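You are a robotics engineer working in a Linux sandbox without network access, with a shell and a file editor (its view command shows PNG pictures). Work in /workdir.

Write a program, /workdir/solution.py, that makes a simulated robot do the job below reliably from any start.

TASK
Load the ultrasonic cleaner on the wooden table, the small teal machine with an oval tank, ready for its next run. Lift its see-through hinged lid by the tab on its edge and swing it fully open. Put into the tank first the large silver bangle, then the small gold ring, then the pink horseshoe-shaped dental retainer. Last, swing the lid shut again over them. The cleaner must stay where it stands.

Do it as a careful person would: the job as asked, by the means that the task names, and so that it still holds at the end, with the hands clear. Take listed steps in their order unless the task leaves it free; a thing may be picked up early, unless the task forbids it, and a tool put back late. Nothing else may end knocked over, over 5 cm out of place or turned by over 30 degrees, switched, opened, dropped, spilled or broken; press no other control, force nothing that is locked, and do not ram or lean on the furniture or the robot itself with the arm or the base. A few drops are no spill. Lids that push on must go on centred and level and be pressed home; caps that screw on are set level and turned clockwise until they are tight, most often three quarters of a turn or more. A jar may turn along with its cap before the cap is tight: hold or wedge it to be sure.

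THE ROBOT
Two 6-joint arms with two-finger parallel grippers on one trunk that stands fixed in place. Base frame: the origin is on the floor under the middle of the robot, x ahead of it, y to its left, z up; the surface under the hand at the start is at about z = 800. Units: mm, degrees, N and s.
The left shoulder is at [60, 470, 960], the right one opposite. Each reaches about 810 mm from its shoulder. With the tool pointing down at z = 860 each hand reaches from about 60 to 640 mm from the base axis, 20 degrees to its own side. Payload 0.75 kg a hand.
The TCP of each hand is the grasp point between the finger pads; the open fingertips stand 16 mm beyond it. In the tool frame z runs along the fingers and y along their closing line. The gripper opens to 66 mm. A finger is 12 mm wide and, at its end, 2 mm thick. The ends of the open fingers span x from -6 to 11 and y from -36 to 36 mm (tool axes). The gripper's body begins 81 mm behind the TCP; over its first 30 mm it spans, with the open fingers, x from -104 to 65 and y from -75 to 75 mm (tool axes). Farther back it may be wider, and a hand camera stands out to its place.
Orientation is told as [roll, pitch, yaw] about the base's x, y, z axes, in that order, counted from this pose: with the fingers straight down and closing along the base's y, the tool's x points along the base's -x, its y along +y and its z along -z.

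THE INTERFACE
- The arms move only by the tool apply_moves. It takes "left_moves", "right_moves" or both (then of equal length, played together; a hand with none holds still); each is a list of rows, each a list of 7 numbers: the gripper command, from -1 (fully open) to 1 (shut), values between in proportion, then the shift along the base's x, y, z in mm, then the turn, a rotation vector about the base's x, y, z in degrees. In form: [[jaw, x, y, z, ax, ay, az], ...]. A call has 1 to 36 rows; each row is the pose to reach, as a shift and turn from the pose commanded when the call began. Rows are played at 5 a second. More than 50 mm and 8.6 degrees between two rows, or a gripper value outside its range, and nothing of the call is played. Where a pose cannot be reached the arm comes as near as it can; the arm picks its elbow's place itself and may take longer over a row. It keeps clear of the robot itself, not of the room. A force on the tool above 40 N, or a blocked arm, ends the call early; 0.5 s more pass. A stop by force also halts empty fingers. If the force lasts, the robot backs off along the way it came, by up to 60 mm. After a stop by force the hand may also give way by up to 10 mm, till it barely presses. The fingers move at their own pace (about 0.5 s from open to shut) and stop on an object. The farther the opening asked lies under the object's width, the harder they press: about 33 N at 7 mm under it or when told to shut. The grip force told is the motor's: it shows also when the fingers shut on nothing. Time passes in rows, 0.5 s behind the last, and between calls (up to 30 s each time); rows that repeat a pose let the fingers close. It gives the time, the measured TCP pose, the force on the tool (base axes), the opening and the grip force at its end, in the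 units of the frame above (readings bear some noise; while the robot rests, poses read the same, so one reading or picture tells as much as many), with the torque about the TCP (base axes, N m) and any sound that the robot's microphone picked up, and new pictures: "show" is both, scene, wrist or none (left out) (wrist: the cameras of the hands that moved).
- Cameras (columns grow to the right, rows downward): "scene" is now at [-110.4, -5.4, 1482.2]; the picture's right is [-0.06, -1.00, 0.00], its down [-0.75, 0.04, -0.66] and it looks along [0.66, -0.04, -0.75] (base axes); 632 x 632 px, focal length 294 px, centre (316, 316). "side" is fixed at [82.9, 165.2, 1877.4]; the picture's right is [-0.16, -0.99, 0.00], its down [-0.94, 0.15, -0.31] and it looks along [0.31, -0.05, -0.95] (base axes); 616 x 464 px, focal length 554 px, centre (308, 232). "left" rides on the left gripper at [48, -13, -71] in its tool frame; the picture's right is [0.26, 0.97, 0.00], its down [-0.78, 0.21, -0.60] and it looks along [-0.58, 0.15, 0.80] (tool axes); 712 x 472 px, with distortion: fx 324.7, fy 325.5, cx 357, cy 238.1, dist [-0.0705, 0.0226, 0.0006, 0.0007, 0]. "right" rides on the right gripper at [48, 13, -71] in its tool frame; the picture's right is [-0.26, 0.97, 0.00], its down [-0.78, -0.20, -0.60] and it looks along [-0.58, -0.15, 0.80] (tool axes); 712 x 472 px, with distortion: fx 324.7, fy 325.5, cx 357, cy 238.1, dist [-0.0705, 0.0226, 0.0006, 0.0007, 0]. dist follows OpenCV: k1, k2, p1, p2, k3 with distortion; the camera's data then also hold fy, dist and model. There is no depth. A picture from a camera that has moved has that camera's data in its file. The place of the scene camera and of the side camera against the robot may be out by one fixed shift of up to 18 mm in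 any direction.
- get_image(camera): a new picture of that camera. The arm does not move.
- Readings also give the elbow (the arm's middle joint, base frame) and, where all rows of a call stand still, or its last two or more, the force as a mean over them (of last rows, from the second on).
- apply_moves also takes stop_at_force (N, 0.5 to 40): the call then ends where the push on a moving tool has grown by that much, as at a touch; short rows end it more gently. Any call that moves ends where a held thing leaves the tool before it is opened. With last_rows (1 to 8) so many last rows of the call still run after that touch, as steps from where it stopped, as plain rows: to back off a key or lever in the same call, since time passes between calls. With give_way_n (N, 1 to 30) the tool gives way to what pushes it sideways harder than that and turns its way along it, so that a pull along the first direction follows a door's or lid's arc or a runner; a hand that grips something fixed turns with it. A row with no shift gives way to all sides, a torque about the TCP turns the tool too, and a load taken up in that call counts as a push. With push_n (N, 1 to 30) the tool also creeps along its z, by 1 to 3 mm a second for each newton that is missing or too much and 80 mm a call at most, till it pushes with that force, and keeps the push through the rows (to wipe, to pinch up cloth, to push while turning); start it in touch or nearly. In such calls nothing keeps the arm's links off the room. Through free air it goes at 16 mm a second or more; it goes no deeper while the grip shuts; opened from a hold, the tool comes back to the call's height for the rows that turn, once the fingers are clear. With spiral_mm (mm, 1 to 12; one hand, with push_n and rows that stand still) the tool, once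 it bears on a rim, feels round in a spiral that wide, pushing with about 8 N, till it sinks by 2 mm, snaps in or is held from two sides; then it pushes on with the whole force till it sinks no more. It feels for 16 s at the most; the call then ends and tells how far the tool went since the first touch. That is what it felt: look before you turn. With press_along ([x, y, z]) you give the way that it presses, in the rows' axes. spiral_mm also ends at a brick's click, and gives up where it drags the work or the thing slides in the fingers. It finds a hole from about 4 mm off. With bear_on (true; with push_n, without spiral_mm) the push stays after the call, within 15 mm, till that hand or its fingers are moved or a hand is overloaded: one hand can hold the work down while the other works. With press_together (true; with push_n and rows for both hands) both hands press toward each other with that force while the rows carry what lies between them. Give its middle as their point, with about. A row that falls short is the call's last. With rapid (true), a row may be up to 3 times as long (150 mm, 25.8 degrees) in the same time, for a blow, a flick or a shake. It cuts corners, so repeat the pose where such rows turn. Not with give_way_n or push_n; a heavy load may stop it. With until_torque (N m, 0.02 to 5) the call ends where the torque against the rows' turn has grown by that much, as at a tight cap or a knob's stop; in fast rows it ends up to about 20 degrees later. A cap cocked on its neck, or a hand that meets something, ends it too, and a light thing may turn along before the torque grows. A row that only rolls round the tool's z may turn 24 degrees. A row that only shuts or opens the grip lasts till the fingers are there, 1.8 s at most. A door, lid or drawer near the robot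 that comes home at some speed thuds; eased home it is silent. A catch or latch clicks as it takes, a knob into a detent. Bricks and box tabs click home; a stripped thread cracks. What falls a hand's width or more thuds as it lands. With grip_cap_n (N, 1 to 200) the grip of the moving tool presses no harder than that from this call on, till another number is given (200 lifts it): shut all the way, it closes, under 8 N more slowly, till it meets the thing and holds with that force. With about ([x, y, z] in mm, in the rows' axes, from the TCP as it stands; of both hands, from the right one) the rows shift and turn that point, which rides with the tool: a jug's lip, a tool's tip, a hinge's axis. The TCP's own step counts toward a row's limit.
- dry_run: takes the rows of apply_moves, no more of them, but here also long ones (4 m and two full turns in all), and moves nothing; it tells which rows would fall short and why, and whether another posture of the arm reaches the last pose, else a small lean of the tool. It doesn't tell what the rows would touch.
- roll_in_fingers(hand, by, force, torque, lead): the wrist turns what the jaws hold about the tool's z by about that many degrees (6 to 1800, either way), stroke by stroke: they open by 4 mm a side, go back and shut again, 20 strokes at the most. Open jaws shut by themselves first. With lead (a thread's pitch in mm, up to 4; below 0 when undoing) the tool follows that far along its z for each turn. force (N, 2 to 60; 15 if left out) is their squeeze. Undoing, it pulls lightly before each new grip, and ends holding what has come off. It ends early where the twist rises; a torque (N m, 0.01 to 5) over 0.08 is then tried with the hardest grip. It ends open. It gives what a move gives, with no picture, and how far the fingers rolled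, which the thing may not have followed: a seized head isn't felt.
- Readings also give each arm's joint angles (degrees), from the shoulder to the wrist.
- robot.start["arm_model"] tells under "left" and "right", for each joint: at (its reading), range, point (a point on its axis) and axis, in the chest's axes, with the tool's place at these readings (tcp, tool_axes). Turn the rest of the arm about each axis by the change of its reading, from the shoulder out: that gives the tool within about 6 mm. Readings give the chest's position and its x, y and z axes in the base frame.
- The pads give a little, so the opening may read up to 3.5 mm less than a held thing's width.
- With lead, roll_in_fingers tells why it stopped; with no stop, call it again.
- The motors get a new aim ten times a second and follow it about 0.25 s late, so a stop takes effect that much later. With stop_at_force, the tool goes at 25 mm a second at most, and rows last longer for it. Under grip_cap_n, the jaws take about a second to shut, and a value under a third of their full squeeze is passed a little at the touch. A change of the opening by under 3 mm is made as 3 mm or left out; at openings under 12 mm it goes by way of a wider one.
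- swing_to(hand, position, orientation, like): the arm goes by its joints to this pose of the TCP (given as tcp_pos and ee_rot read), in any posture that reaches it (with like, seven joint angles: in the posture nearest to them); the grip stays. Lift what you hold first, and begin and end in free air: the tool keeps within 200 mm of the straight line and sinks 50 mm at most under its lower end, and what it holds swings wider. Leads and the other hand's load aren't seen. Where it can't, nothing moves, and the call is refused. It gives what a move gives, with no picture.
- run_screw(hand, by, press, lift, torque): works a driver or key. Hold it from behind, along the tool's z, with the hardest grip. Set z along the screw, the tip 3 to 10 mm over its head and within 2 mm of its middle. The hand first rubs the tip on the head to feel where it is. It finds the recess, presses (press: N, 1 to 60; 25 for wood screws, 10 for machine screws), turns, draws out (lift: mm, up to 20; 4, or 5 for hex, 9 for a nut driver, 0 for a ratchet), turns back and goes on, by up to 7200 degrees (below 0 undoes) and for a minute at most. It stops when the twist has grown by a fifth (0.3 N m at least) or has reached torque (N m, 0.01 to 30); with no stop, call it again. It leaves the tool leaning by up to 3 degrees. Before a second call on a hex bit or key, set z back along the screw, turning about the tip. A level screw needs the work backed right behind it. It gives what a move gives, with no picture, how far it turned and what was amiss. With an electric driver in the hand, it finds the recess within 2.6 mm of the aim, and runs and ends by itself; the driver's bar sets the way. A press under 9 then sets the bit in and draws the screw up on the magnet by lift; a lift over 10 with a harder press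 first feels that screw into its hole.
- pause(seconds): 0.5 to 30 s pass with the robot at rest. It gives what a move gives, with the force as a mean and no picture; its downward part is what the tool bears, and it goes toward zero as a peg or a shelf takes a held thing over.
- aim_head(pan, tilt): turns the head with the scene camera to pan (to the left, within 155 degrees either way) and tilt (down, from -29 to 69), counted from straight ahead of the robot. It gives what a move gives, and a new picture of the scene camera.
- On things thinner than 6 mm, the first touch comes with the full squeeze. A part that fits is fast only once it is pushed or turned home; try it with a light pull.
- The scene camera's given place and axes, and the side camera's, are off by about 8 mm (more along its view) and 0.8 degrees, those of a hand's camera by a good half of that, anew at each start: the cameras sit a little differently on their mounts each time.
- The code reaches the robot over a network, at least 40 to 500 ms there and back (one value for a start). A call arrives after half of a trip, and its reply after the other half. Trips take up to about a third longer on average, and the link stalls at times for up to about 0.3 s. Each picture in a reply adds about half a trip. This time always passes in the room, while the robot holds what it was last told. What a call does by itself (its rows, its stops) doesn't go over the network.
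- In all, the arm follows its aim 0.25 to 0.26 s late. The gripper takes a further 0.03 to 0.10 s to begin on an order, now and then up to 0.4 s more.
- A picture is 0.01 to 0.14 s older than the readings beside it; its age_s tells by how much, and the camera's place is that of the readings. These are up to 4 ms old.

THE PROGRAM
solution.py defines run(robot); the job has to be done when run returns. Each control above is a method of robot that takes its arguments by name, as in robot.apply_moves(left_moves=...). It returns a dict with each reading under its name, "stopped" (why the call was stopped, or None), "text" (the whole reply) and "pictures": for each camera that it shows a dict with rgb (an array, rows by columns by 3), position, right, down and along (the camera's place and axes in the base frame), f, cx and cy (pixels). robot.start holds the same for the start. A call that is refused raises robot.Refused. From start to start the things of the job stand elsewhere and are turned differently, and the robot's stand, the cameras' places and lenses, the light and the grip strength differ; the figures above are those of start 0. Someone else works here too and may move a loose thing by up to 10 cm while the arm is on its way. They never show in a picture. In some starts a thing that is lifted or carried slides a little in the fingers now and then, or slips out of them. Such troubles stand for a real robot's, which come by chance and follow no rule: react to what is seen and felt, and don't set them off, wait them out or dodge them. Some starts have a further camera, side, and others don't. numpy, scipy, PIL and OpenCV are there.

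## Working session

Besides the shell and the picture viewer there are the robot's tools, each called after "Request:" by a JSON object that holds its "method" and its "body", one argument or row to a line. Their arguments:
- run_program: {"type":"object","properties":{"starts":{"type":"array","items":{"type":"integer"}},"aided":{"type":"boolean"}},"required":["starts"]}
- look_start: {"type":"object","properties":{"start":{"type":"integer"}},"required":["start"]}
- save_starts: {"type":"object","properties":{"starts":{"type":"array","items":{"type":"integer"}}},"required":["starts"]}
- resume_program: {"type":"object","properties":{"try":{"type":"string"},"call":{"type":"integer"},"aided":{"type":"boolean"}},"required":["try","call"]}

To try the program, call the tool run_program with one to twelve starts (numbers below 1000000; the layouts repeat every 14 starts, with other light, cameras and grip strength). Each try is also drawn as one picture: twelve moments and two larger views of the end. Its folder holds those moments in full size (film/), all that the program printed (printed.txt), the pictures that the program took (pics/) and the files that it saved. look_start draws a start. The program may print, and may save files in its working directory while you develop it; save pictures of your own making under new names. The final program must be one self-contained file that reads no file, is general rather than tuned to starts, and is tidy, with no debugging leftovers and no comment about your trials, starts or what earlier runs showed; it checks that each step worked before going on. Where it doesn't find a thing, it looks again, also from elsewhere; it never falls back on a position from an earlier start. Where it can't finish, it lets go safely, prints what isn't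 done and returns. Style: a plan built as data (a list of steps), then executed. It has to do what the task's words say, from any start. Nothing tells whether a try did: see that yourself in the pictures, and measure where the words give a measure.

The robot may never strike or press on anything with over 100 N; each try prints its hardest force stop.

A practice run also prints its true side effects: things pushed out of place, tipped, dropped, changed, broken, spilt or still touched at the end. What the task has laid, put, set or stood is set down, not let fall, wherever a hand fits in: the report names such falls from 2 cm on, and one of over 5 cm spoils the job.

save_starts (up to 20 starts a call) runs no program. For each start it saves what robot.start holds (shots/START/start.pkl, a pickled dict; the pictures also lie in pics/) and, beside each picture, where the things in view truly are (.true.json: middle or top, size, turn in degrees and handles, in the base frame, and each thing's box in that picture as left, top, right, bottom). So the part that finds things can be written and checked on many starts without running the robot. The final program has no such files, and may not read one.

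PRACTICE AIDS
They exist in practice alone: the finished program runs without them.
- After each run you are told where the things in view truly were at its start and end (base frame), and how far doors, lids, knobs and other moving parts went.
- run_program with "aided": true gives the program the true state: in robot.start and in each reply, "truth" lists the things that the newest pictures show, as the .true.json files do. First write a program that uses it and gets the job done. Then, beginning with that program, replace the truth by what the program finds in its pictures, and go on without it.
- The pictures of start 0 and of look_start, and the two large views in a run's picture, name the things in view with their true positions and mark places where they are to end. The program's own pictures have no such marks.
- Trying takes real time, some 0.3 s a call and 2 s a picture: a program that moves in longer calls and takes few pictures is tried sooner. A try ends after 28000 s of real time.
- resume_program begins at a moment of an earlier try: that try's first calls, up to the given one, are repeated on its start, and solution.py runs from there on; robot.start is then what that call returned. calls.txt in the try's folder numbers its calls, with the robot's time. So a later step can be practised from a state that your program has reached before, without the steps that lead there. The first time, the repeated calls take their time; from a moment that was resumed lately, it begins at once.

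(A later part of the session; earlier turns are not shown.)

```bash
cd /workdir && wc -l src/*.py dev/*.py && cat src/a_geo.py src/b_arm.py
```

```text
   87 src/a_geo.py
  164 src/b_arm.py
  248 src/c_vis.py
  170 src/d_room.py
   34 src/d_things.py
   89 src/e_plan.py
  232 src/f_hand.py
   55 dev/ba.py
   26 dev/base.py
    6 dev/cmp.py
   31 dev/dbg.py
   28 dev/e1.py
   38 dev/e2.py
   56 dev/e3.py
   26 dev/e4.py
   29 dev/e5.py
   72 dev/fba.py
   24 dev/kin.py
    6 dev/load.py
    9 dev/sub.py
   14 dev/t_plan.py
    7 dev/t_tab.py
   99 dev/vis0.py
 1550 total
import cv2
import numpy as np
from scipy.spatial import cKDTree
from scipy.spatial.transform import Rotation


class Trouble(Exception):
    """A step could not be done."""


# ---------------------------------------------------------------- geometry (mm, degrees)

inv, norm = np.linalg.inv, np.linalg.norm
UP = np.array([0.0, 0.0, 1.0])
TOOL_DOWN = np.diag([-1.0, 1.0, -1.0])


def turn(vector):
    """Rotation matrix of a rotation vector."""
    return Rotation.from_rotvec(np.array(vector, float), degrees=True).as_matrix()


def turn_vector(matrix):
    return Rotation.from_matrix(matrix).as_rotvec(degrees=True)


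def about(axis, angle):
    """Rotation matrices about a coordinate axis, for one angle or an array of them."""
    a = np.radians(np.asarray(angle, float))
    i, j = (axis + 1) % 3, (axis + 2) % 3
    R = np.zeros(a.shape + (3, 3))
    R[..., axis, axis] = 1
    R[..., i, i] = R[..., j, j] = np.cos(a)
    R[..., j, i], R[..., i, j] = np.sin(a), -np.sin(a)
    return R


def pose(R=np.eye(3), p=(0, 0, 0)):
    R, p = np.asarray(R, float), np.asarray(p, float)
    T = np.zeros(np.broadcast_shapes(R.shape[:-2], p.shape[:-1]) + (4, 4))
    T[..., :3, :3], T[..., :3, 3], T[..., 3, 3] = R, p, 1
    return T


def apply(T, points):
    """Points carried by a pose; an array of poses gives one set of points for each."""
    points = np.asarray(points, float)
    if points.ndim == 1:
        return T[..., :3, :3] @ points + T[..., :3, 3]
    return points @ np.swapaxes(T[..., :3, :3], -1, -2) + T[..., None, :3, 3]


def nudge(x, centre=np.zeros(3)):
    """The motion that shifts by x[:3] and turns by x[3:] about a centre."""
    R = turn(x[3:6])
    return pose(R, x[:3] + centre - R @ centre)


def axes_matrix(*columns):
    u, _, v = np.linalg.svd(np.array(columns, float).T)
    return u @ v


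def grid(*axes):
    """All combinations of the given values, one flat array for each axis."""
    return [g.ravel() for g in np.meshgrid(*[np.asarray(a, float) for a in axes], indexing="ij")]


def heading(vector):
    return np.degrees(np.arctan2(vector[..., 1], vector[..., 0]))


def wrap(angle):
    return (angle + 180) % 360 - 180


def oval(a, b, z, centre=(0, 0), n=48):
    t = np.arange(n) * 2 * np.pi / n
    return np.stack([centre[0] + a * np.cos(t), centre[1] + b * np.sin(t), np.full(n, float(z))], 1)


def rounded_box(low, high, radius):
    low, high = np.array(low) + radius, np.array(high) - radius
    u, v = np.radians(grid(np.linspace(0, 90, 5), np.linspace(0, 90, 5)))
    octant = radius * np.stack([np.cos(u) * np.cos(v), np.sin(u) * np.cos(v), np.sin(v)], 1)
    corners = np.stack(grid([-1, 1], [-1, 1], [-1, 1]), 1)
    return np.concatenate([np.where(c > 0, high, low) + octant * c for c in corners])


# ---------------------------------------------------------------- the arms

UPPER_ARM, FOREARM, HAND, SHOULDER_BEND = 305.9, 300.0, 200.0, 11.3
JOINT_LOW = np.array([-170.0, -98, 22, -165, 14, -168])
JOINT_HIGH = np.array([170.0, 64, 165, 165, 120, 168])
JOINT_FRICTION = np.array([0.25, 1.05, 0.55, 0.3, 0.35, 0.25])
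JAW_OPEN = 66.0
FINGERTIP = np.array([2.5, 0.0, 16.5])


LAG = []


class Arm:
    """One arm. Its poses and joints are the true ones as far as they are known: readings plus offsets."""

    def __init__(self, robot, side):
        self.robot, self.side = robot, side
        self.sign = 1 if side == "right" else -1
        model = robot.start["arm_model"][side]
        self.shoulder = np.array(robot.start["chest position"]) + model["point"][1]
        self.offsets = np.zeros(6)
        self.mount = None
        self.opening = JAW_OPEN
        self.load = None
        self.read(robot.start)
        self.command = self.reading.copy()
        self.lag = np.stack([np.zeros(6), JOINT_FRICTION], 1)
        self.lag_doubt = np.array([np.diag([1.0, (0.3 * f) ** 2]) for f in JOINT_FRICTION])
        self.way = np.zeros(6)

    def links(self, q):
        """Elbow, wrist and tool pose at these joint angles."""
        q = np.asarray(q, float)
        waist = about(2, self.sign * q[..., 0])
        elbow = self.shoulder + UPPER_ARM * (waist @ about(1, q[..., 1] + SHOULDER_BEND))[..., 2]
        forearm = waist @ about(1, q[..., 1] + q[..., 2])
        wrist = elbow + FOREARM * forearm[..., 2]
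        R = forearm @ about(2, self.sign * q[..., 3]) @ about(1, q[..., 4]) @ about(2, self.sign * q[..., 5])
        return elbow, wrist, pose(R, wrist + HAND * R[..., 2])

    def forward(self, q):
        return self.links(q)[2]

    def inverse(self, T):
        """Joint angles for tool poses; a pose out of reach gives the stretched arm."""
        w = T[..., :3, 3] - HAND * T[..., :3, 2] - self.shoulder
        d = norm(w, axis=-1)

        def corner(near, far):
            return np.degrees(np.arccos(np.clip((near ** 2 + d ** 2 - far ** 2) / (2 * near * d), -1, 1)))

        slope = np.degrees(np.arccos(w[..., 2] / d))
        shoulder = slope - corner(UPPER_ARM, FOREARM) - SHOULDER_BEND
        forearm = slope + corner(FOREARM, UPPER_ARM)
        M = np.swapaxes(about(2, heading(w)) @ about(1, forearm), -1, -2) @ T[..., :3, :3]
        roll, spin = heading(M[..., 2]), np.degrees(np.arctan2(M[..., 2, 1], -M[..., 2, 0]))
        bend = np.degrees(np.arccos(np.clip(M[..., 2, 2], -1, 1)))
        return np.stack([self.sign * heading(w), shoulder, forearm - shoulder,
                         self.sign * roll, bend, self.sign * spin], -1)

    @staticmethod
    def room(q):
        """How many degrees the tightest joint has left."""
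        return np.minimum(q - JOINT_LOW, JOINT_HIGH - q).min(-1)

    @property
    def joints(self):
        return self.motors + self.offsets

    @property
    def pose(self):
        return self.forward(self.joints)

    def read(self, reply):
        R = Rotation.from_euler("xyz", reply[self.side + "_ee_rot"], degrees=True).as_matrix()
        self.reading = pose(R @ TOOL_DOWN, reply[self.side + "_tcp_pos"])
        self.motors = self.inverse(self.reading)
        self.width = reply[self.side + "_grip_width"]
        self.reply = reply

    def play(self, targets, **options):
        """Send commanded poses as rows, adding rows between those that lie too far apart."""
        jaw = float(np.clip(1 - 2 * self.opening / JAW_OPEN, -1, 1))
        poses = [self.command]
        for T in targets:
            last = poses[-1]
            shift, spin = T[:3, 3] - last[:3, 3], turn_vector(T[:3, :3] @ last[:3, :3].T)
            n = int(max(norm(shift) / 46, norm(spin) / 7.5)) + 1
            poses += [pose(turn(spin * k / n) @ last[:3, :3], last[:3, 3] + shift * k / n) for k in range(1, n + 1)]
        poses = poses[1:]
        while poses:
            spins = [turn_vector(T[:3, :3] @ self.command[:3, :3].T) for T in poses[:36]]
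            count = next((k for k, spin in enumerate(spins) if norm(spin) > 75), len(spins))
            rows = [[jaw, *map(float, T[:3, 3] - self.command[:3, 3]), *map(float, spin)]
                    for T, spin in zip(poses[:count], spins)]
            self.read(self.robot.apply_moves(**{self.side + "_moves": rows}, **options))
            self.command, poses = poses[count - 1], poses[count:]
            if self.reply["stopped"] or "out of reach" in self.reply["text"]:
                self.command = self.reading.copy()
                self.way[:] = 0
                return False
        return True

    def anchor(self):
        """Name the commanded pose outright, since rows only tell changes of it."""
        angles = Rotation.from_matrix(self.command[:3, :3] @ TOOL_DOWN).as_euler("xyz", degrees=True)
        self.read(self.robot.swing_to(hand=self.side, position=self.command[:3, 3].tolist(), orientation=angles.tolist()))

    def follow(self, path, free=True, **options):
        """Pass through joint angles, one row each. Each joint is led by as much as its friction holds it back."""
        began, at, targets = self.motors, self.motors.copy(), []
        for q in np.atleast_2d(path) - self.offsets:
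            moving = np.abs(q - at) > 0.04
            self.way = np.where(moving, np.sign(q - at), 0.6 * self.way)
            at = np.where(moving, q, at)
            targets.append(self.forward(at - self.lag[:, 0] + self.way * self.lag[:, 1]))
        if not self.play(targets, **options):
            return False
        if free:
            self.learn_lag(began)
        return True

    def learn_lag(self, began):
        """Update each joint's sag and friction from how far it stayed behind its command."""
        behind = self.motors - self.inverse(self.command)
        LAG.append((self.side, began, self.motors, self.inverse(self.command), self.way.copy(), self.lag.copy()))
        travel = np.abs(self.motors - began)
        self.lag_doubt[:, 0, 0] += (0.03 + 0.012 * travel[:3].sum() + 0.004 * travel[3:].sum()) ** 2
        for j in np.flatnonzero(np.abs(self.way) == 1):
            h = np.array([1.0, -self.way[j]])
            gain = self.lag_doubt[j] @ h / (h @ self.lag_doubt[j] @ h + 0.08 ** 2)
            self.lag[j] += gain * (behind[j] - h @ self.lag[j])
            self.lag_doubt[j] -= np.outer(gain, h @ self.lag_doubt[j])
        self.lag[:, 1] = np.clip(self.lag[:, 1], 0.3 * JOINT_FRICTION, 2.2 * JOINT_FRICTION)

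    def line(self, target, step, start=None):
        """Joint angles along the straight line to a pose."""
        start = self.pose if start is None else start
        shift, spin = target[:3, 3] - start[:3, 3], turn_vector(target[:3, :3] @ start[:3, :3].T)
        n = int(max(norm(shift) / step, norm(spin) / (0.4 * step))) + 1
        t = np.arange(1, n + 1)[:, None] / n
        return self.inverse(pose(turn(spin * t) @ start[:3, :3], start[:3, 3] + shift * t))

    def miss(self, target):
        return apply(target, FINGERTIP) - apply(self.pose, FINGERTIP)

    def reach(self, target, step=12, within=1.5, tries=4):
        """Go straight to a pose and correct until the fingertips are there."""
        left = np.inf
        for _ in range(tries):
            if not self.follow(self.line(target, step)):
                return False
            before, left = left, norm(self.miss(target))
            if left < within or max(before, 3) < left + 0.5 < before + 1:
                break
        return left < within + 2

    def grip(self, opening, rows=3, **options):
        self.opening = opening
        self.play([self.command] * rows, **options)
        return self.width
```

```bash
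cd /workdir && cat src/c_vis.py
```

```text
# ---------------------------------------------------------------- pictures

class View:
    """A picture without lens distortion, and the camera's pose in the base frame."""

    def __init__(self, picture):
        rgb = picture["rgb"]
        self.focal = np.array([picture["f"], picture.get("fy", picture["f"])])
        self.centre = np.array([picture["cx"], picture["cy"]])
        self.size = np.array(rgb.shape[1::-1])
        if "dist" in picture:
            K = np.array([[self.focal[0], 0, self.centre[0]], [0, self.focal[1], self.centre[1]], [0, 0, 1]])
            maps = cv2.initUndistortRectifyMap(K, np.array(picture["dist"], float), None, K,
                                               rgb.shape[1::-1], cv2.CV_32FC1)
            rgb = cv2.remap(rgb, *maps, cv2.INTER_CUBIC, borderMode=cv2.BORDER_REPLICATE)
        self.rgb = rgb.astype(np.float32)
        self.pose = pose(axes_matrix(picture["right"], picture["down"], picture["along"]), picture["position"])
        smooth = cv2.GaussianBlur(self.rgb, (0, 0), 0.8)
        self.light = smooth.mean(2)
        self.blue = np.log((smooth[..., 2] + 25) / (smooth[..., 0] + 25))
        self.hidden = np.zeros(rgb.shape[:2], np.float32)

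    def pixels(self, points):
        """Pixels of points given in the camera's frame."""
        return points[..., :2] / np.maximum(points[..., 2:], 5) * self.focal + self.centre

    def project(self, points):
        return self.pixels(apply(inv(self.pose), points))

    def inside(self, pixels, border=0):
        return ((pixels >= border) & (pixels <= self.size - 1 - border)).all(-1)

    @staticmethod
    def sample(image, pixels):
        """Image values at a two-dimensional array of pixels."""
        pixels = pixels.astype(np.float32)
        return cv2.remap(image, pixels[..., 0], pixels[..., 1], cv2.INTER_LINEAR, borderMode=cv2.BORDER_REPLICATE)


def fill_hull(image, pixels, value):
    hull = cv2.convexHull(np.round(np.clip(pixels, -5e3, 5e3) * 8).astype(np.int32))
    cv2.fillConvexPoly(image, hull, value, shift=3)


def hull_samples(view, points, spacing):
    """Evenly spaced samples on the outline of a convex body: their pixels, outward normals and places."""
    uv = view.pixels(points)
    first = cv2.convexHull(uv.astype(np.float32), returnPoints=False)[:, 0]
    second = np.roll(first, -1)
    edge = uv[second] - uv[first]
    length = norm(edge, axis=1) + 1e-9
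    ends = np.r_[0, np.cumsum(length)]
    along = np.arange(spacing / 2, min(ends[-1], 8000), spacing)
    k = np.searchsorted(ends, along) - 1
    t = ((along - ends[k]) / length[k])[:, None]
    a, b = points[first[k]], points[second[k]]
    t_space = t * a[:, 2:] / (t * a[:, 2:] + (1 - t) * b[:, 2:])
    normal = edge[k, ::-1] * [1, -1] / length[k, None]
    pixel = uv[first[k]] + edge[k] * t
    keep = view.inside(pixel, 5)
    return pixel[keep], normal[keep], (a + (b - a) * t_space)[keep]


def profiles(view, images, pixels, normals, reach):
    """For each image, the values one pixel before and behind the places along each normal."""
    s = np.arange(-reach - 1, reach + 1.01, 0.5)
    line = pixels[:, None] + s[:, None] * normals[:, None]
    values = [view.sample(image, line) for image in images]
    return s[2:-2], [(v[:, :-4], v[:, 4:]) for v in values]


def best_peak(s, score, reach):
    """Place and height of the strongest nearby peak in each row."""
    peak = np.zeros(score.shape, bool)
    peak[:, 1:-1] = (score[:, 1:-1] >= score[:, :-2]) & (score[:, 1:-1] >= score[:, 2:])
    k = np.argmax(np.sqrt(np.maximum(score, 0)) * np.exp(-0.5 * (s / reach) ** 2) * peak, 1)
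    row, k = np.arange(len(score)), np.clip(k, 1, len(s) - 2)
    a, b, c = score[row, k - 1], score[row, k], score[row, k + 1]
    fine = np.clip(0.5 * (a - c) / np.minimum(a - 2 * b + c, -1e-6), -0.5, 0.5)
    return s[k] + 0.5 * fine, b * peak[row, k] * (a > 0) * (c > 0)


def solve(residuals, x, sigma, weights, scale, rounds=3):
    """Robust Gauss-Newton steps on x, which is expected within sigma of zero. Gives x and its covariance."""
    for _ in range(rounds):
        r = residuals(x)
        J = np.stack([(residuals(x + 0.02 * e) - r) / 0.02 for e in np.eye(len(x))], 1)
        w = weights / (1 + (r / scale) ** 2)
        H = J.T @ (J * w[:, None]) + np.diag(1 / sigma ** 2)
        x = x - np.linalg.solve(H, J.T @ (w * r) + x / sigma ** 2)
    return x, inv(H)


# ---------------------------------------------------------------- the fingers in the hand's camera

# Cross-sections of a finger: z, then its span in x and, from the pad outward, in y.
FINGER = [(16.6, -2.4, 7.5, 0.0, 1.8), (-20.0, -15.2, 15.0, 3.4, 17.4), (-40.0, -23.0, 22.0, 4.0, 25.0),
          (-51.0, -28.0, 28.0, 5.0, 27.0), (-70.0, -28.0, 22.0, 5.0, 27.0)]


def finger_corners(side, width, sections):
    return np.array([[x, side * (width / 2 + y), z] for z, *span in sections for x in span[:2] for y in span[2:]])


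def hide_fingers(view, mount, width):
    for side in (1, -1):
        for k in range(len(FINGER) - 1):
            corners = finger_corners(side, width, FINGER[k:k + 2])
            fill_hull(view.hidden, view.pixels(apply(inv(mount), corners)), 1)
    view.hidden = cv2.dilate(view.hidden, np.ones((11, 11), np.uint8))


def fit_mount(views, width, told):
    """The camera's true pose on the tool, from the outlines of the dark fingers; and the share that fits."""
    x, sigma = np.zeros(6), np.array([5, 5, 5, 0.3, 0.3, 0.3])
    for reach in (45, 35, 25, 15, 8, 5, 3, 3):
        to_camera = inv(nudge(x, told[:3, 3]) @ told)
        found = []
        for view, side in [(view, side) for view in views for side in (1, -1)]:
            corners = apply(to_camera, finger_corners(side, width, FINGER[:2]))
            pixel, normal, place = hull_samples(view, corners, 3)
            place = apply(inv(to_camera), place)
            s, [(inner, outer)] = profiles(view, [view.light], pixel, normal, reach)
            still_finger = np.maximum.accumulate(np.pad(inner, ((0, 0), (3, 0)))[:, :-3], 1) < 110
            shift, height = best_peak(s, (outer - inner) * still_finger, 2 * reach)
            weight = np.clip((height - 8) / 15, 0, 1) * (place[:, 2] > -19)
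            found.append((place, pixel + shift[:, None] * normal, normal, weight))
        place, edge, normal, weight = map(np.concatenate, zip(*found))

        def residuals(x):
            return ((views[0].pixels(apply(inv(nudge(x, told[:3, 3]) @ told), place)) - edge) * normal).sum(1)

        x = solve(residuals, x, sigma, weight, reach / 5)[0]
    share = (weight * (np.abs(residuals(x)) < 0.8)).sum() / (place[:, 2] > -19).sum()
    return nudge(x, told[:3, 3]) @ told, share


# ---------------------------------------------------------------- the cleaner
# Its frame: origin on the table under the middle of its base, y from the tab toward the hinge.

TANK_MIDDLE = np.array([0.0, 15.3])
TANK_OUTER, TANK_INNER = np.array([92.7, 60.2]), np.array([84.0, 52.0])
BASE_TOP, TANK_FLOOR, TANK_RIM = 55.0, 60.0, 110.0
CLEANER_MIDDLE = np.array([0.0, 0.0, 90.0])
HINGE = np.array([0.0, 79.0, 113.0])
LID_OPEN = 100.0
TAB_WIDTH = 31.0

# Convex parts: corner points, and how blue each looks (the table counts as 0).
PARTS = {
    "base": (rounded_box([-93.7, -84.2, 2], [93.7, 79.3, BASE_TOP], 14.2), 3),
    "button": (np.concatenate([oval(10.1, 10.1, z, (45, -65), 16) for z in (BASE_TOP, 62)]), 1),
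    "hinge": (rounded_box([-19.7, 70, 70], [19.7, 85.6, 109.1], 1), 1),
    "tank": (np.concatenate([oval(*TANK_OUTER, z, TANK_MIDDLE) for z in (BASE_TOP, 108)]), 1),
    "lid": (np.concatenate([oval(91.5 * k, 59.5 * k, z, TANK_MIDDLE) for k, z in ((1, 114.4), (0.6, 116))]), 2),
    "tab": (rounded_box([-15.8, -57.6, 112.8], [15.8, -40.9, 116.3], 1), 3),
}
LID_PARTS = ("lid", "tab")


def lid_pose(angle):
    """Carries points of the shut lid to where they are when it is open by this angle."""
    R = about(0, -np.asarray(angle, float))
    return pose(R, HINGE - R @ HINGE)


def paint_cleaner(view, T, angle, image):
    """Paint part numbers, far parts first, for the cleaner at pose T in the camera's frame."""
    eye = inv(T)[:3, 3]
    behind = {"hinge": eye[1] < 72, "button": (eye[:2] - [45, -65]) @ [0.35, -0.93] < -15}
    names = ["base", *[n for n in behind if behind[n]], "tank", *[n for n in behind if not behind[n]], *LID_PARTS]
    bodies = [apply(T @ lid_pose(angle * (name in LID_PARTS)), PARTS[name][0]) for name in names]
    for k, body in enumerate(bodies):
        fill_hull(image, view.pixels(body), k + 1)
    return names, bodies, np.array([0] + [PARTS[name][1] for name in names])


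def cleaner_edges(view, T, angle, reach):
    """The visible outline of the cleaner's parts, and the edges found within reach of it."""
    labels = np.zeros(view.light.shape, np.uint8)
    names, bodies, blueness = paint_cleaner(view, T, angle, labels)
    outline = []
    for k, (name, body) in enumerate(zip(names, bodies), 1):
        pixel, normal, place = hull_samples(view, body, 2 if name in ("tab", "button") else 4)
        inner, outer, at = [tuple(np.round(pixel + d * normal).astype(int).T[::-1]) for d in (-2, 2, 0)]
        keep = (labels[inner] == k) & (labels[outer] < k) & (view.hidden[at] == 0)
        on_lid = name in LID_PARTS
        place = apply(inv(T @ lid_pose(angle * on_lid)), place)
        sign = np.sign(blueness[k] - blueness[labels[outer]])
        outline.append([a[keep] for a in (pixel, normal, place, sign, np.full(len(keep), name))])
    pixel, normal, place, sign, part = map(np.concatenate, zip(*outline))
    if len(pixel) < 30:
        return None
    s, (blue, light, hidden) = profiles(view, [view.blue, view.light, view.hidden], pixel, normal, reach)
    d_blue = blue[0] - blue[1]
    d_light = np.abs(light[0] - light[1]) / (0.5 * (light[0] + light[1]) + 60)
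    expected = d_blue * sign[:, None]
    score = np.where(sign[:, None] != 0, expected + 0.5 * d_light * (expected > 0), 0.6 * (np.abs(d_blue) + d_light))
    shift, height = best_peak(s, score * (hidden[0] + hidden[1] == 0), reach)
    return place, part, pixel + shift[:, None] * normal, normal, np.clip((height - 0.03) / 0.1, 0, 1), shift


class Sighting:
    """The cleaner's pose in a camera's frame and its lid's angle, fitted to the edges in one picture."""

    def __init__(self, view, guess, angle, doubt, reaches):
        """doubt: how many mm and degrees the guessed pose, and how many degrees the lid's angle, may be off."""
        x, sigma = np.zeros(7), np.array([doubt[0]] * 3 + [doubt[1]] * 3 + [doubt[2]])
        centre = apply(guess, CLEANER_MIDDLE)
        self.pose, self.angle, self.share, self.count, self.lid_share = guess, angle, 0.0, 0, 0.0
        for reach in reaches:
            edges = cleaner_edges(view, self.pose, self.angle, reach)
            if edges is None:
                return
            place, part, edge, normal, weight, _ = edges
            on_lid = np.isin(part, LID_PARTS)

            def residuals(x):
                points = np.where(on_lid[:, None], apply(lid_pose(angle + x[6]), place), place)
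                return ((view.pixels(apply(nudge(x, centre) @ guess, points)) - edge) * normal).sum(1)

            x, self.doubt = solve(residuals, x, sigma, weight * min(0.15, 1.5 / reach), reach / 5)
            self.pose, self.angle = nudge(x, centre) @ guess, angle + x[6]
        fits = (np.abs(residuals(x)) < 1.2) & (weight > 0.15)
        self.share, self.count = fits.mean(), int(fits.sum())
        self.lid_share = fits[on_lid].sum() / max(on_lid.sum(), 20)


def aim_at_cleaner(view, T, angle):
    """Turn a rough pose in the camera's frame so that the cleaner's shape covers the bluest patch nearby."""
    labels = np.zeros(view.light.shape, np.uint8)
    blueness = paint_cleaner(view, T, angle, labels)[2]

    def small(image):
        return cv2.resize(image.astype(np.float32), None, fx=0.25, fy=0.25, interpolation=cv2.INTER_AREA)

    shape = small(np.minimum(blueness[labels], 2))
    near = cv2.dilate((shape > 0).astype(np.uint8), np.ones((15, 15), np.uint8)) > 0
    if not near.any():
        return T
    shape = np.where(near, shape - shape[near].mean(), 0).astype(np.float32)
    blue = np.clip(view.blue, -0.5, 0.4)
    blue = small((blue - blue[view.hidden == 0].mean()) * (1 - view.hidden))
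    match = cv2.matchTemplate(np.pad(blue, 18), shape, cv2.TM_CCORR)
    right, down = np.degrees((np.array(cv2.minMaxLoc(match)[3]) - 18) * 4 / view.focal)
    return pose(turn([-down, right, 0])) @ T
```

```bash
cd /workdir && cat src/d_room.py src/d_things.py src/e_plan.py
```

```text
# ---------------------------------------------------------------- free space

TABLE = 800.0

# Boxes round the gripper's body and cameras, in the tool frame.
BODY = [([-30, -75, -100], [30, 75, -78]), ([-104, -25, -132], [-40, 25, -95]),
        ([30, -24, -95], [65, 24, -68]), ([-34, -34, -200], [34, 34, -105])]


def box_surface(low, high, spacing):
    points = np.stack(grid(*[np.linspace(a, b, int((b - a) / spacing) + 2) for a, b in zip(low, high)]), 1)
    return points[((points == low) | (points == high)).any(1)]


BODY_POINTS = np.concatenate([box_surface(low, high, 24) for low, high in BODY])


def finger_points(opening, up_to=FINGER[0][0]):
    """Points along the fingers' edges, from their roots up to a given z."""
    table = np.array(FINGER)[::-1]
    sections = [[z] + [np.interp(z, table[:, 0], column) for column in table.T[1:]]
                for z in np.linspace(table[0, 0], up_to, 9)]
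    return np.concatenate([finger_corners(side, opening, sections) for side in (1, -1)])


def beyond(*gaps):
    """Signed distance from a body that is the overlap of slabs, given the distances from each."""
    gaps = np.stack(np.broadcast_arrays(*gaps))
    return np.sqrt((np.maximum(gaps, 0) ** 2).sum(0)) + np.minimum(gaps.max(0), 0)


def box_gap(p, low, high):
    return beyond(*[np.maximum(low[k] - p[..., k], p[..., k] - high[k]) for k in range(3)])


def oval_gap(p, radii):
    x, y = p[..., 0] - TANK_MIDDLE[0], p[..., 1] - TANK_MIDDLE[1] + 1e-6
    k = np.hypot(x / radii[0], y / radii[1])
    return (k - 1) * k / np.hypot(x / radii[0] ** 2, y / radii[1] ** 2)


def cleaner_gap(p, lid):
    """Distance of points in the cleaner's frame from all of it but the tank's floor, with the lid at an angle."""
    z = p[..., 2]
    base = box_gap(p, [-94, -85, 0], [94, 86, BASE_TOP + 7])
    tank = beyond(oval_gap(p, TANK_OUTER), z - TANK_RIM)
    hollow = oval_gap(p, TANK_INNER)
    p = apply(inv(lid_pose(lid)), p)
    cover = beyond(oval_gap(p, TANK_OUTER), np.abs(p[..., 2] - 114) - 3)
    tab = box_gap(p, [-16, -58, 112], [16, -40, 117])
    return np.minimum(np.maximum(np.minimum(base, tank), -hollow), np.minimum(cover, tab))


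def tool_axes(bearing, pitch, spin=0):
    """Fingers leaning by pitch toward a bearing; without spin the hand's camera looks that way too."""
    return about(2, bearing) @ about(1, -np.asarray(pitch, float)) @ about(2, spin) @ TOOL_DOWN


def holding(R, place, point=FINGERTIP):
    """Tool poses with axes R that bring a point of the tool to a place."""
    return pose(R, place - R @ np.asarray(point, float))


def backed(T, distance):
    return T @ pose(p=np.multiply.outer(distance, -UP))


def raised(T, height):
    return pose(p=np.multiply.outer(height, UP)) @ T


def short(value, wanted):
    return np.maximum(wanted - value, 0)


def strain(room):
    """The cost of having this many degrees left in the tightest joint."""
    return 1.5 * short(room, 10) + 30 * short(room, 0)


def squeeze(gap):
    """The cost of passing a thing this closely."""
    return short(gap, 18) + 4 * short(gap, 8) + 30 * short(gap, 3)


def cheapest(cost, ranges, random, count=1500, rounds=6):
    """The cheapest parameters within their ranges and their cost, by sampling ever closer round the best ones."""
    low, high = np.array(ranges, float).T
    x = random.uniform(low, high, (2 * count, len(low)))
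    for k in range(rounds + 1):
        costs = cost(x.T)
        order = np.argsort(costs)
        best = x[order[:max(80 >> k, 5)]]
        steps = random.normal(size=(count // 3, len(low))) * (high - low) * 0.08 * 0.7 ** k
        x = np.clip(np.concatenate([best, best[random.integers(len(best), size=len(steps))] + steps]), low, high)
    return best[0], costs[order[0]]


# ---------------------------------------------------------------- what is known of the scene

class Scene:
    """The cleaner's pose, its lid's angle and the arms' joint offsets, kept up to date by a Kalman filter."""

    OFFSET_DOUBT = np.array([0.5, 0.7, 0.7, 1.5, 1.5, 2.5])

    def __init__(self, arms):
        self.arms = arms
        self.cleaner, self.lid = None, 0.0
        self.doubt = np.diag(np.r_[np.zeros(7), self.OFFSET_DOUBT, self.OFFSET_DOUBT] ** 2)
        self.last_motors = [arm.motors for arm in arms]
        self.lying, self.loaded = {}, {}

    def contents(self):
        """Points, in the cleaner's frame, along the things in the tank."""
        return np.concatenate([np.zeros((0, 3))] + [apply(T, thing.wire) for thing, T in self.loaded.items()])

    def set_cleaner(self, T):
        self.cleaner = T
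        self.doubt[:6], self.doubt[:, :6] = 0, 0
        self.doubt[:6, :6] = np.diag(np.array([30, 30, 2, 1.5, 1.5, 15]) ** 2)

    def loosen(self, mm, lid=0):
        """Allow for the cleaner and its lid having been moved."""
        self.doubt[:7, :7] += np.diag(np.r_[mm * np.array([1, 1, 0.1, 0.05, 0.05, 0.7]), lid] ** 2)

    def correct(self, arm, residuals, noise):
        """Take in a measurement: residuals(cleaner's pose, lid's angle, tool's pose) is zero but for this noise."""
        k = self.arms.index(arm)
        own = np.arange(6) + 7 + 6 * k
        travel = min(norm(arm.motors - self.last_motors[k]), 60)
        self.doubt[own, own] += 0.03 ** 2 + 0.0006 * travel
        self.last_motors[k] = arm.motors
        centre = apply(self.cleaner, CLEANER_MIDDLE)

        def f(x):
            return residuals(nudge(x[:6], centre) @ self.cleaner, self.lid + x[6], arm.forward(arm.joints + x[own]))

        x = np.zeros(19)
        for _ in range(3):
            r = f(x)
            J = np.stack([(f(x + 0.02 * e) - r) / 0.02 for e in np.eye(19)], 1)
            gain = self.doubt @ J.T @ inv(J @ self.doubt @ J.T + noise)
            x = gain @ (J @ x - r)
        self.doubt -= gain @ J @ self.doubt
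        self.cleaner, self.lid = nudge(x[:6], centre) @ self.cleaner, np.clip(self.lid + x[6], 0, LID_OPEN)
        for other, change in zip(self.arms, x[7:].reshape(2, 6)):
            other.offsets = other.offsets + change

    def take_sighting(self, arm, sighting):
        def residuals(cleaner, lid, tool):
            T = inv(tool @ arm.mount) @ cleaner
            return np.r_[apply(T, CLEANER_MIDDLE) - apply(sighting.pose, CLEANER_MIDDLE),
                         turn_vector(T[:3, :3] @ sighting.pose[:3, :3].T), lid - sighting.angle]

        self.correct(arm, residuals, sighting.doubt + np.diag([0.4 ** 2] * 3 + [0.25 ** 2] * 4))

    def gap(self, points, lid=None, floor=TABLE):
        """Distance of points from the table, the robot's own plate and the cleaner."""
        gap = np.minimum(points[..., 2] - floor, np.maximum(points[..., 0] - 200, points[..., 2] - TABLE - 60))
        if self.cleaner is None:
            return gap
        return np.minimum(gap, cleaner_gap(apply(inv(self.cleaner), points), self.lid if lid is None else lid))

    def clearance(self, arm, q, points, lid=None, floor=TABLE):
        """For each set of joint angles, the least distance of the arm and these tool points from anything."""
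        elbow, wrist, T = arm.links(q)
        forearm = elbow[..., None, :] + np.linspace(0, 1, 7)[:, None] * (wrist - elbow)[..., None, :]
        return np.minimum(self.gap(apply(T, points), lid, floor).min(-1), self.gap(forearm, lid).min(-1) - 50)


# ---------------------------------------------------------------- the things to load

class Thing:
    """A flat ring or arc. Its frame lies under the arc's centre; an open arc bulges toward y."""

    def __init__(self, name, radii, span, wall, height, by_wall):
        self.name, self.radii, self.span = name, np.array(radii), span
        self.wall, self.height, self.by_wall = wall, height, by_wall
        self.grip_width = wall if by_wall else 2 * radii[0] + wall
        self.grip_range = (0, 360) if span == 360 else (40, span - 40)
        self.wire = self.arc(np.linspace(0, span, 24 if by_wall else 12, endpoint=span < 360))[0]
        self.underside = self.wire * [1, 1, 0]

    def arc(self, angle):
        """Points along the middle of the wall, and the outward directions there."""
        unit = np.stack([np.cos(np.radians(angle)), np.sin(np.radians(angle)), 0 * angle], -1)
        outward = unit / np.r_[self.radii, 1]
        return unit * np.r_[self.radii, 0] + self.height / 2 * UP, outward / norm(outward, axis=-1, keepdims=True)

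    def grasp(self, angle, flip, pitch):
        """Tool poses in the thing's frame that close across the wall, the fingertips on the table."""
        place, outward = self.arc(angle)
        R = tool_axes(heading(outward) + np.where(flip > 0, 90, -90), pitch)
        T = holding(R, place * [self.by_wall, self.by_wall, 1], FINGERTIP - self.height / 2 * UP)
        return raised(T, -apply(T, finger_corners(1, 0, FINGER[:1]))[..., 2].min(-1))


BANGLE = Thing("silver bangle", (29.0, 29.0), 360, 4.0, 8.0, by_wall=True)
RING = Thing("gold ring", (9.5, 9.5), 360, 3.0, 5.0, by_wall=False)
RETAINER = Thing("dental retainer", (24.5, 28.0), 180, 10.0, 10.0, by_wall=True)
THINGS = (BANGLE, RING, RETAINER)
PICK_PLAY, RELEASE_PLAY = 22.0, 11.0


# ---------------------------------------------------------------- choosing poses

TAB_PINCH = np.array([0.0, -53.5, 114.5])
PAD_POINT = np.array([2.5, 0.0, 11.5])
TAB_STYLES = [(-50, 70), (-75, 75), (-1, 1), (-8, 8)]
SET_STYLES = [(-200, 200), (-45, 45), (-30, 30), (-65, 65), (-38, 38), (0, 10)]
TOO_DEAR = 250


def plan_distance(points, others):
    """For each point, how far the nearest of the others is when seen from above."""
    if not len(others):
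        return np.full(points.shape[:-1], 1e3)
    return cKDTree(others[:, :2]).query(points[..., :2])[0]


def tips(opening):
    return np.concatenate([finger_corners(side, opening, [FINGER[0], (9.0, -5, 9, 1, 5)]) for side in (1, -1)])


def way_cost(scene, arm, poses, points, lid=None, floor=TABLE - 50):
    """Cost of rows of tool poses, each row one way: by the joints' room and by the clearance."""
    q = arm.inverse(poses)
    cost = strain(arm.room(q).min(1)) + 3 * short(40, np.abs(np.diff(q, axis=1)).max((1, 2)))
    near = cost < 300
    cost[~near] += 2000
    if near.any():
        cost[near] += squeeze(scene.clearance(arm, q[near], points, lid, floor).min(1))
    return cost


def tab_poses(scene, angles, first, last, flip, roll):
    """Tool poses that carry the pinched tab through the lid's angles while the tool's pitch changes evenly."""
    first, last, flip, roll = [np.asarray(a)[..., None] for a in (first, last, flip, roll)]
    pitch = first + (last - first) * angles / LID_OPEN
    R = about(0, pitch) @ about(1, roll) @ about(2, np.where(flip > 0, 90, -90)) @ TOOL_DOWN
    off_lid = np.clip((35 - first) / 22, 0, 3) * np.where(flip > 0, 1, -1)
    T = holding(R, apply(lid_pose(angles), TAB_PINCH), PAD_POINT) @ pose(p=np.multiply.outer(off_lid, [1, 0, 0]))
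    return scene.cleaner @ T


def tab_cost(scene, arm, style):
    angles = np.linspace(0, LID_OPEN, 6)
    first, last, _, roll = style
    poses = tab_poses(scene, angles, *style)
    poses = np.concatenate([backed(poses[:, :1], 45), poses, backed(poses[:, -1:], 45)], 1)
    points = np.concatenate([BODY_POINTS, finger_points(JAW_OPEN, -20)])
    pivot = np.abs(last - first + LID_OPEN)
    return (way_cost(scene, arm, poses, points, np.r_[0, angles, LID_OPEN]) + 3 * np.abs(roll)
            + 0.3 * pivot + 0.3 * short(25, np.abs(first)) + 0.7 * short(first, -15) + 0.3 * short(45, last))


def pick_cost(scene, arm, thing, grasps, clutter):
    """Cost of tool poses that take a thing from where it lies."""
    opening = thing.grip_width + PICK_PLAY
    poses = np.stack([backed(grasps, 70), grasps, raised(grasps, 45)], 1)
    cost = way_cost(scene, arm, poses, np.concatenate([BODY_POINTS, finger_points(opening)]))
    cost += 1.5 * short(apply(grasps, BODY_POINTS)[..., 2].min(1), TABLE + 55)
    cost += 4 * short(plan_distance(apply(grasps, tips(opening)), clutter).min(1), 14)
    return cost + 0.4 * np.degrees(np.arccos(np.clip(-grasps[:, 2, 2], -1, 1)))


def set_poses(scene, arm, thing, held, bearing, pitch, roll, x, y, height):
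    """Tool poses in the cleaner's frame that set a held thing down in the tank, on whatever lies there."""
    outward = heading(-apply(inv(scene.cleaner), arm.shoulder))
    R = about(2, outward + bearing) @ about(1, -pitch) @ about(0, roll) @ TOOL_DOWN
    middle = apply(held, thing.wire.mean(0))
    T = pose(R, np.stack([x, y + TANK_MIDDLE[1], 0 * x], -1) - (R @ middle[..., None])[..., 0])
    low = np.concatenate([apply(T @ held, thing.underside), apply(T, tips(thing.grip_width + RELEASE_PLAY))], -2)
    distance = plan_distance(low, scene.contents()) - thing.wall / 2
    support = TANK_FLOOR + 9 * np.clip((5 - distance) / 2, 0, 1)
    return raised(T, (support - low[..., 2]).max(-1) + height), distance.min(-1)


def set_cost(scene, arm, thing, held, style):
    T, distance = set_poses(scene, arm, thing, held, *style)
    poses = scene.cleaner @ backed(T[:, None], np.array([0, 30, 60, 100.0]))
    points = np.concatenate([BODY_POINTS, finger_points(thing.grip_width + RELEASE_PLAY)])
    cost = way_cost(scene, arm, poses, points)
    load = apply(backed(T[:, None], np.array([0, 30, 60.0])) @ held.reshape(-1, 1, 4, 4), thing.underside)
    cost += squeeze(cleaner_gap(load, scene.lid).min((1, 2)) - thing.wall / 2)
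    cost += 3 * (load[:, 0, :, 2].mean(1) - TANK_FLOOR) + 2 * short(distance, 12)
    if thing is not THINGS[-1]:
        ends = np.array([[-44.0, TANK_MIDDLE[1], 0], [44.0, TANK_MIDDLE[1], 0]])
        free = np.minimum(norm((load[:, 0, :, None] - ends)[..., :2], axis=-1).min(1), plan_distance(ends, scene.contents()))
        cost += 0.8 * short(free.max(1), 46)
    return cost + 0.2 * np.hypot(style[1], style[2])
```

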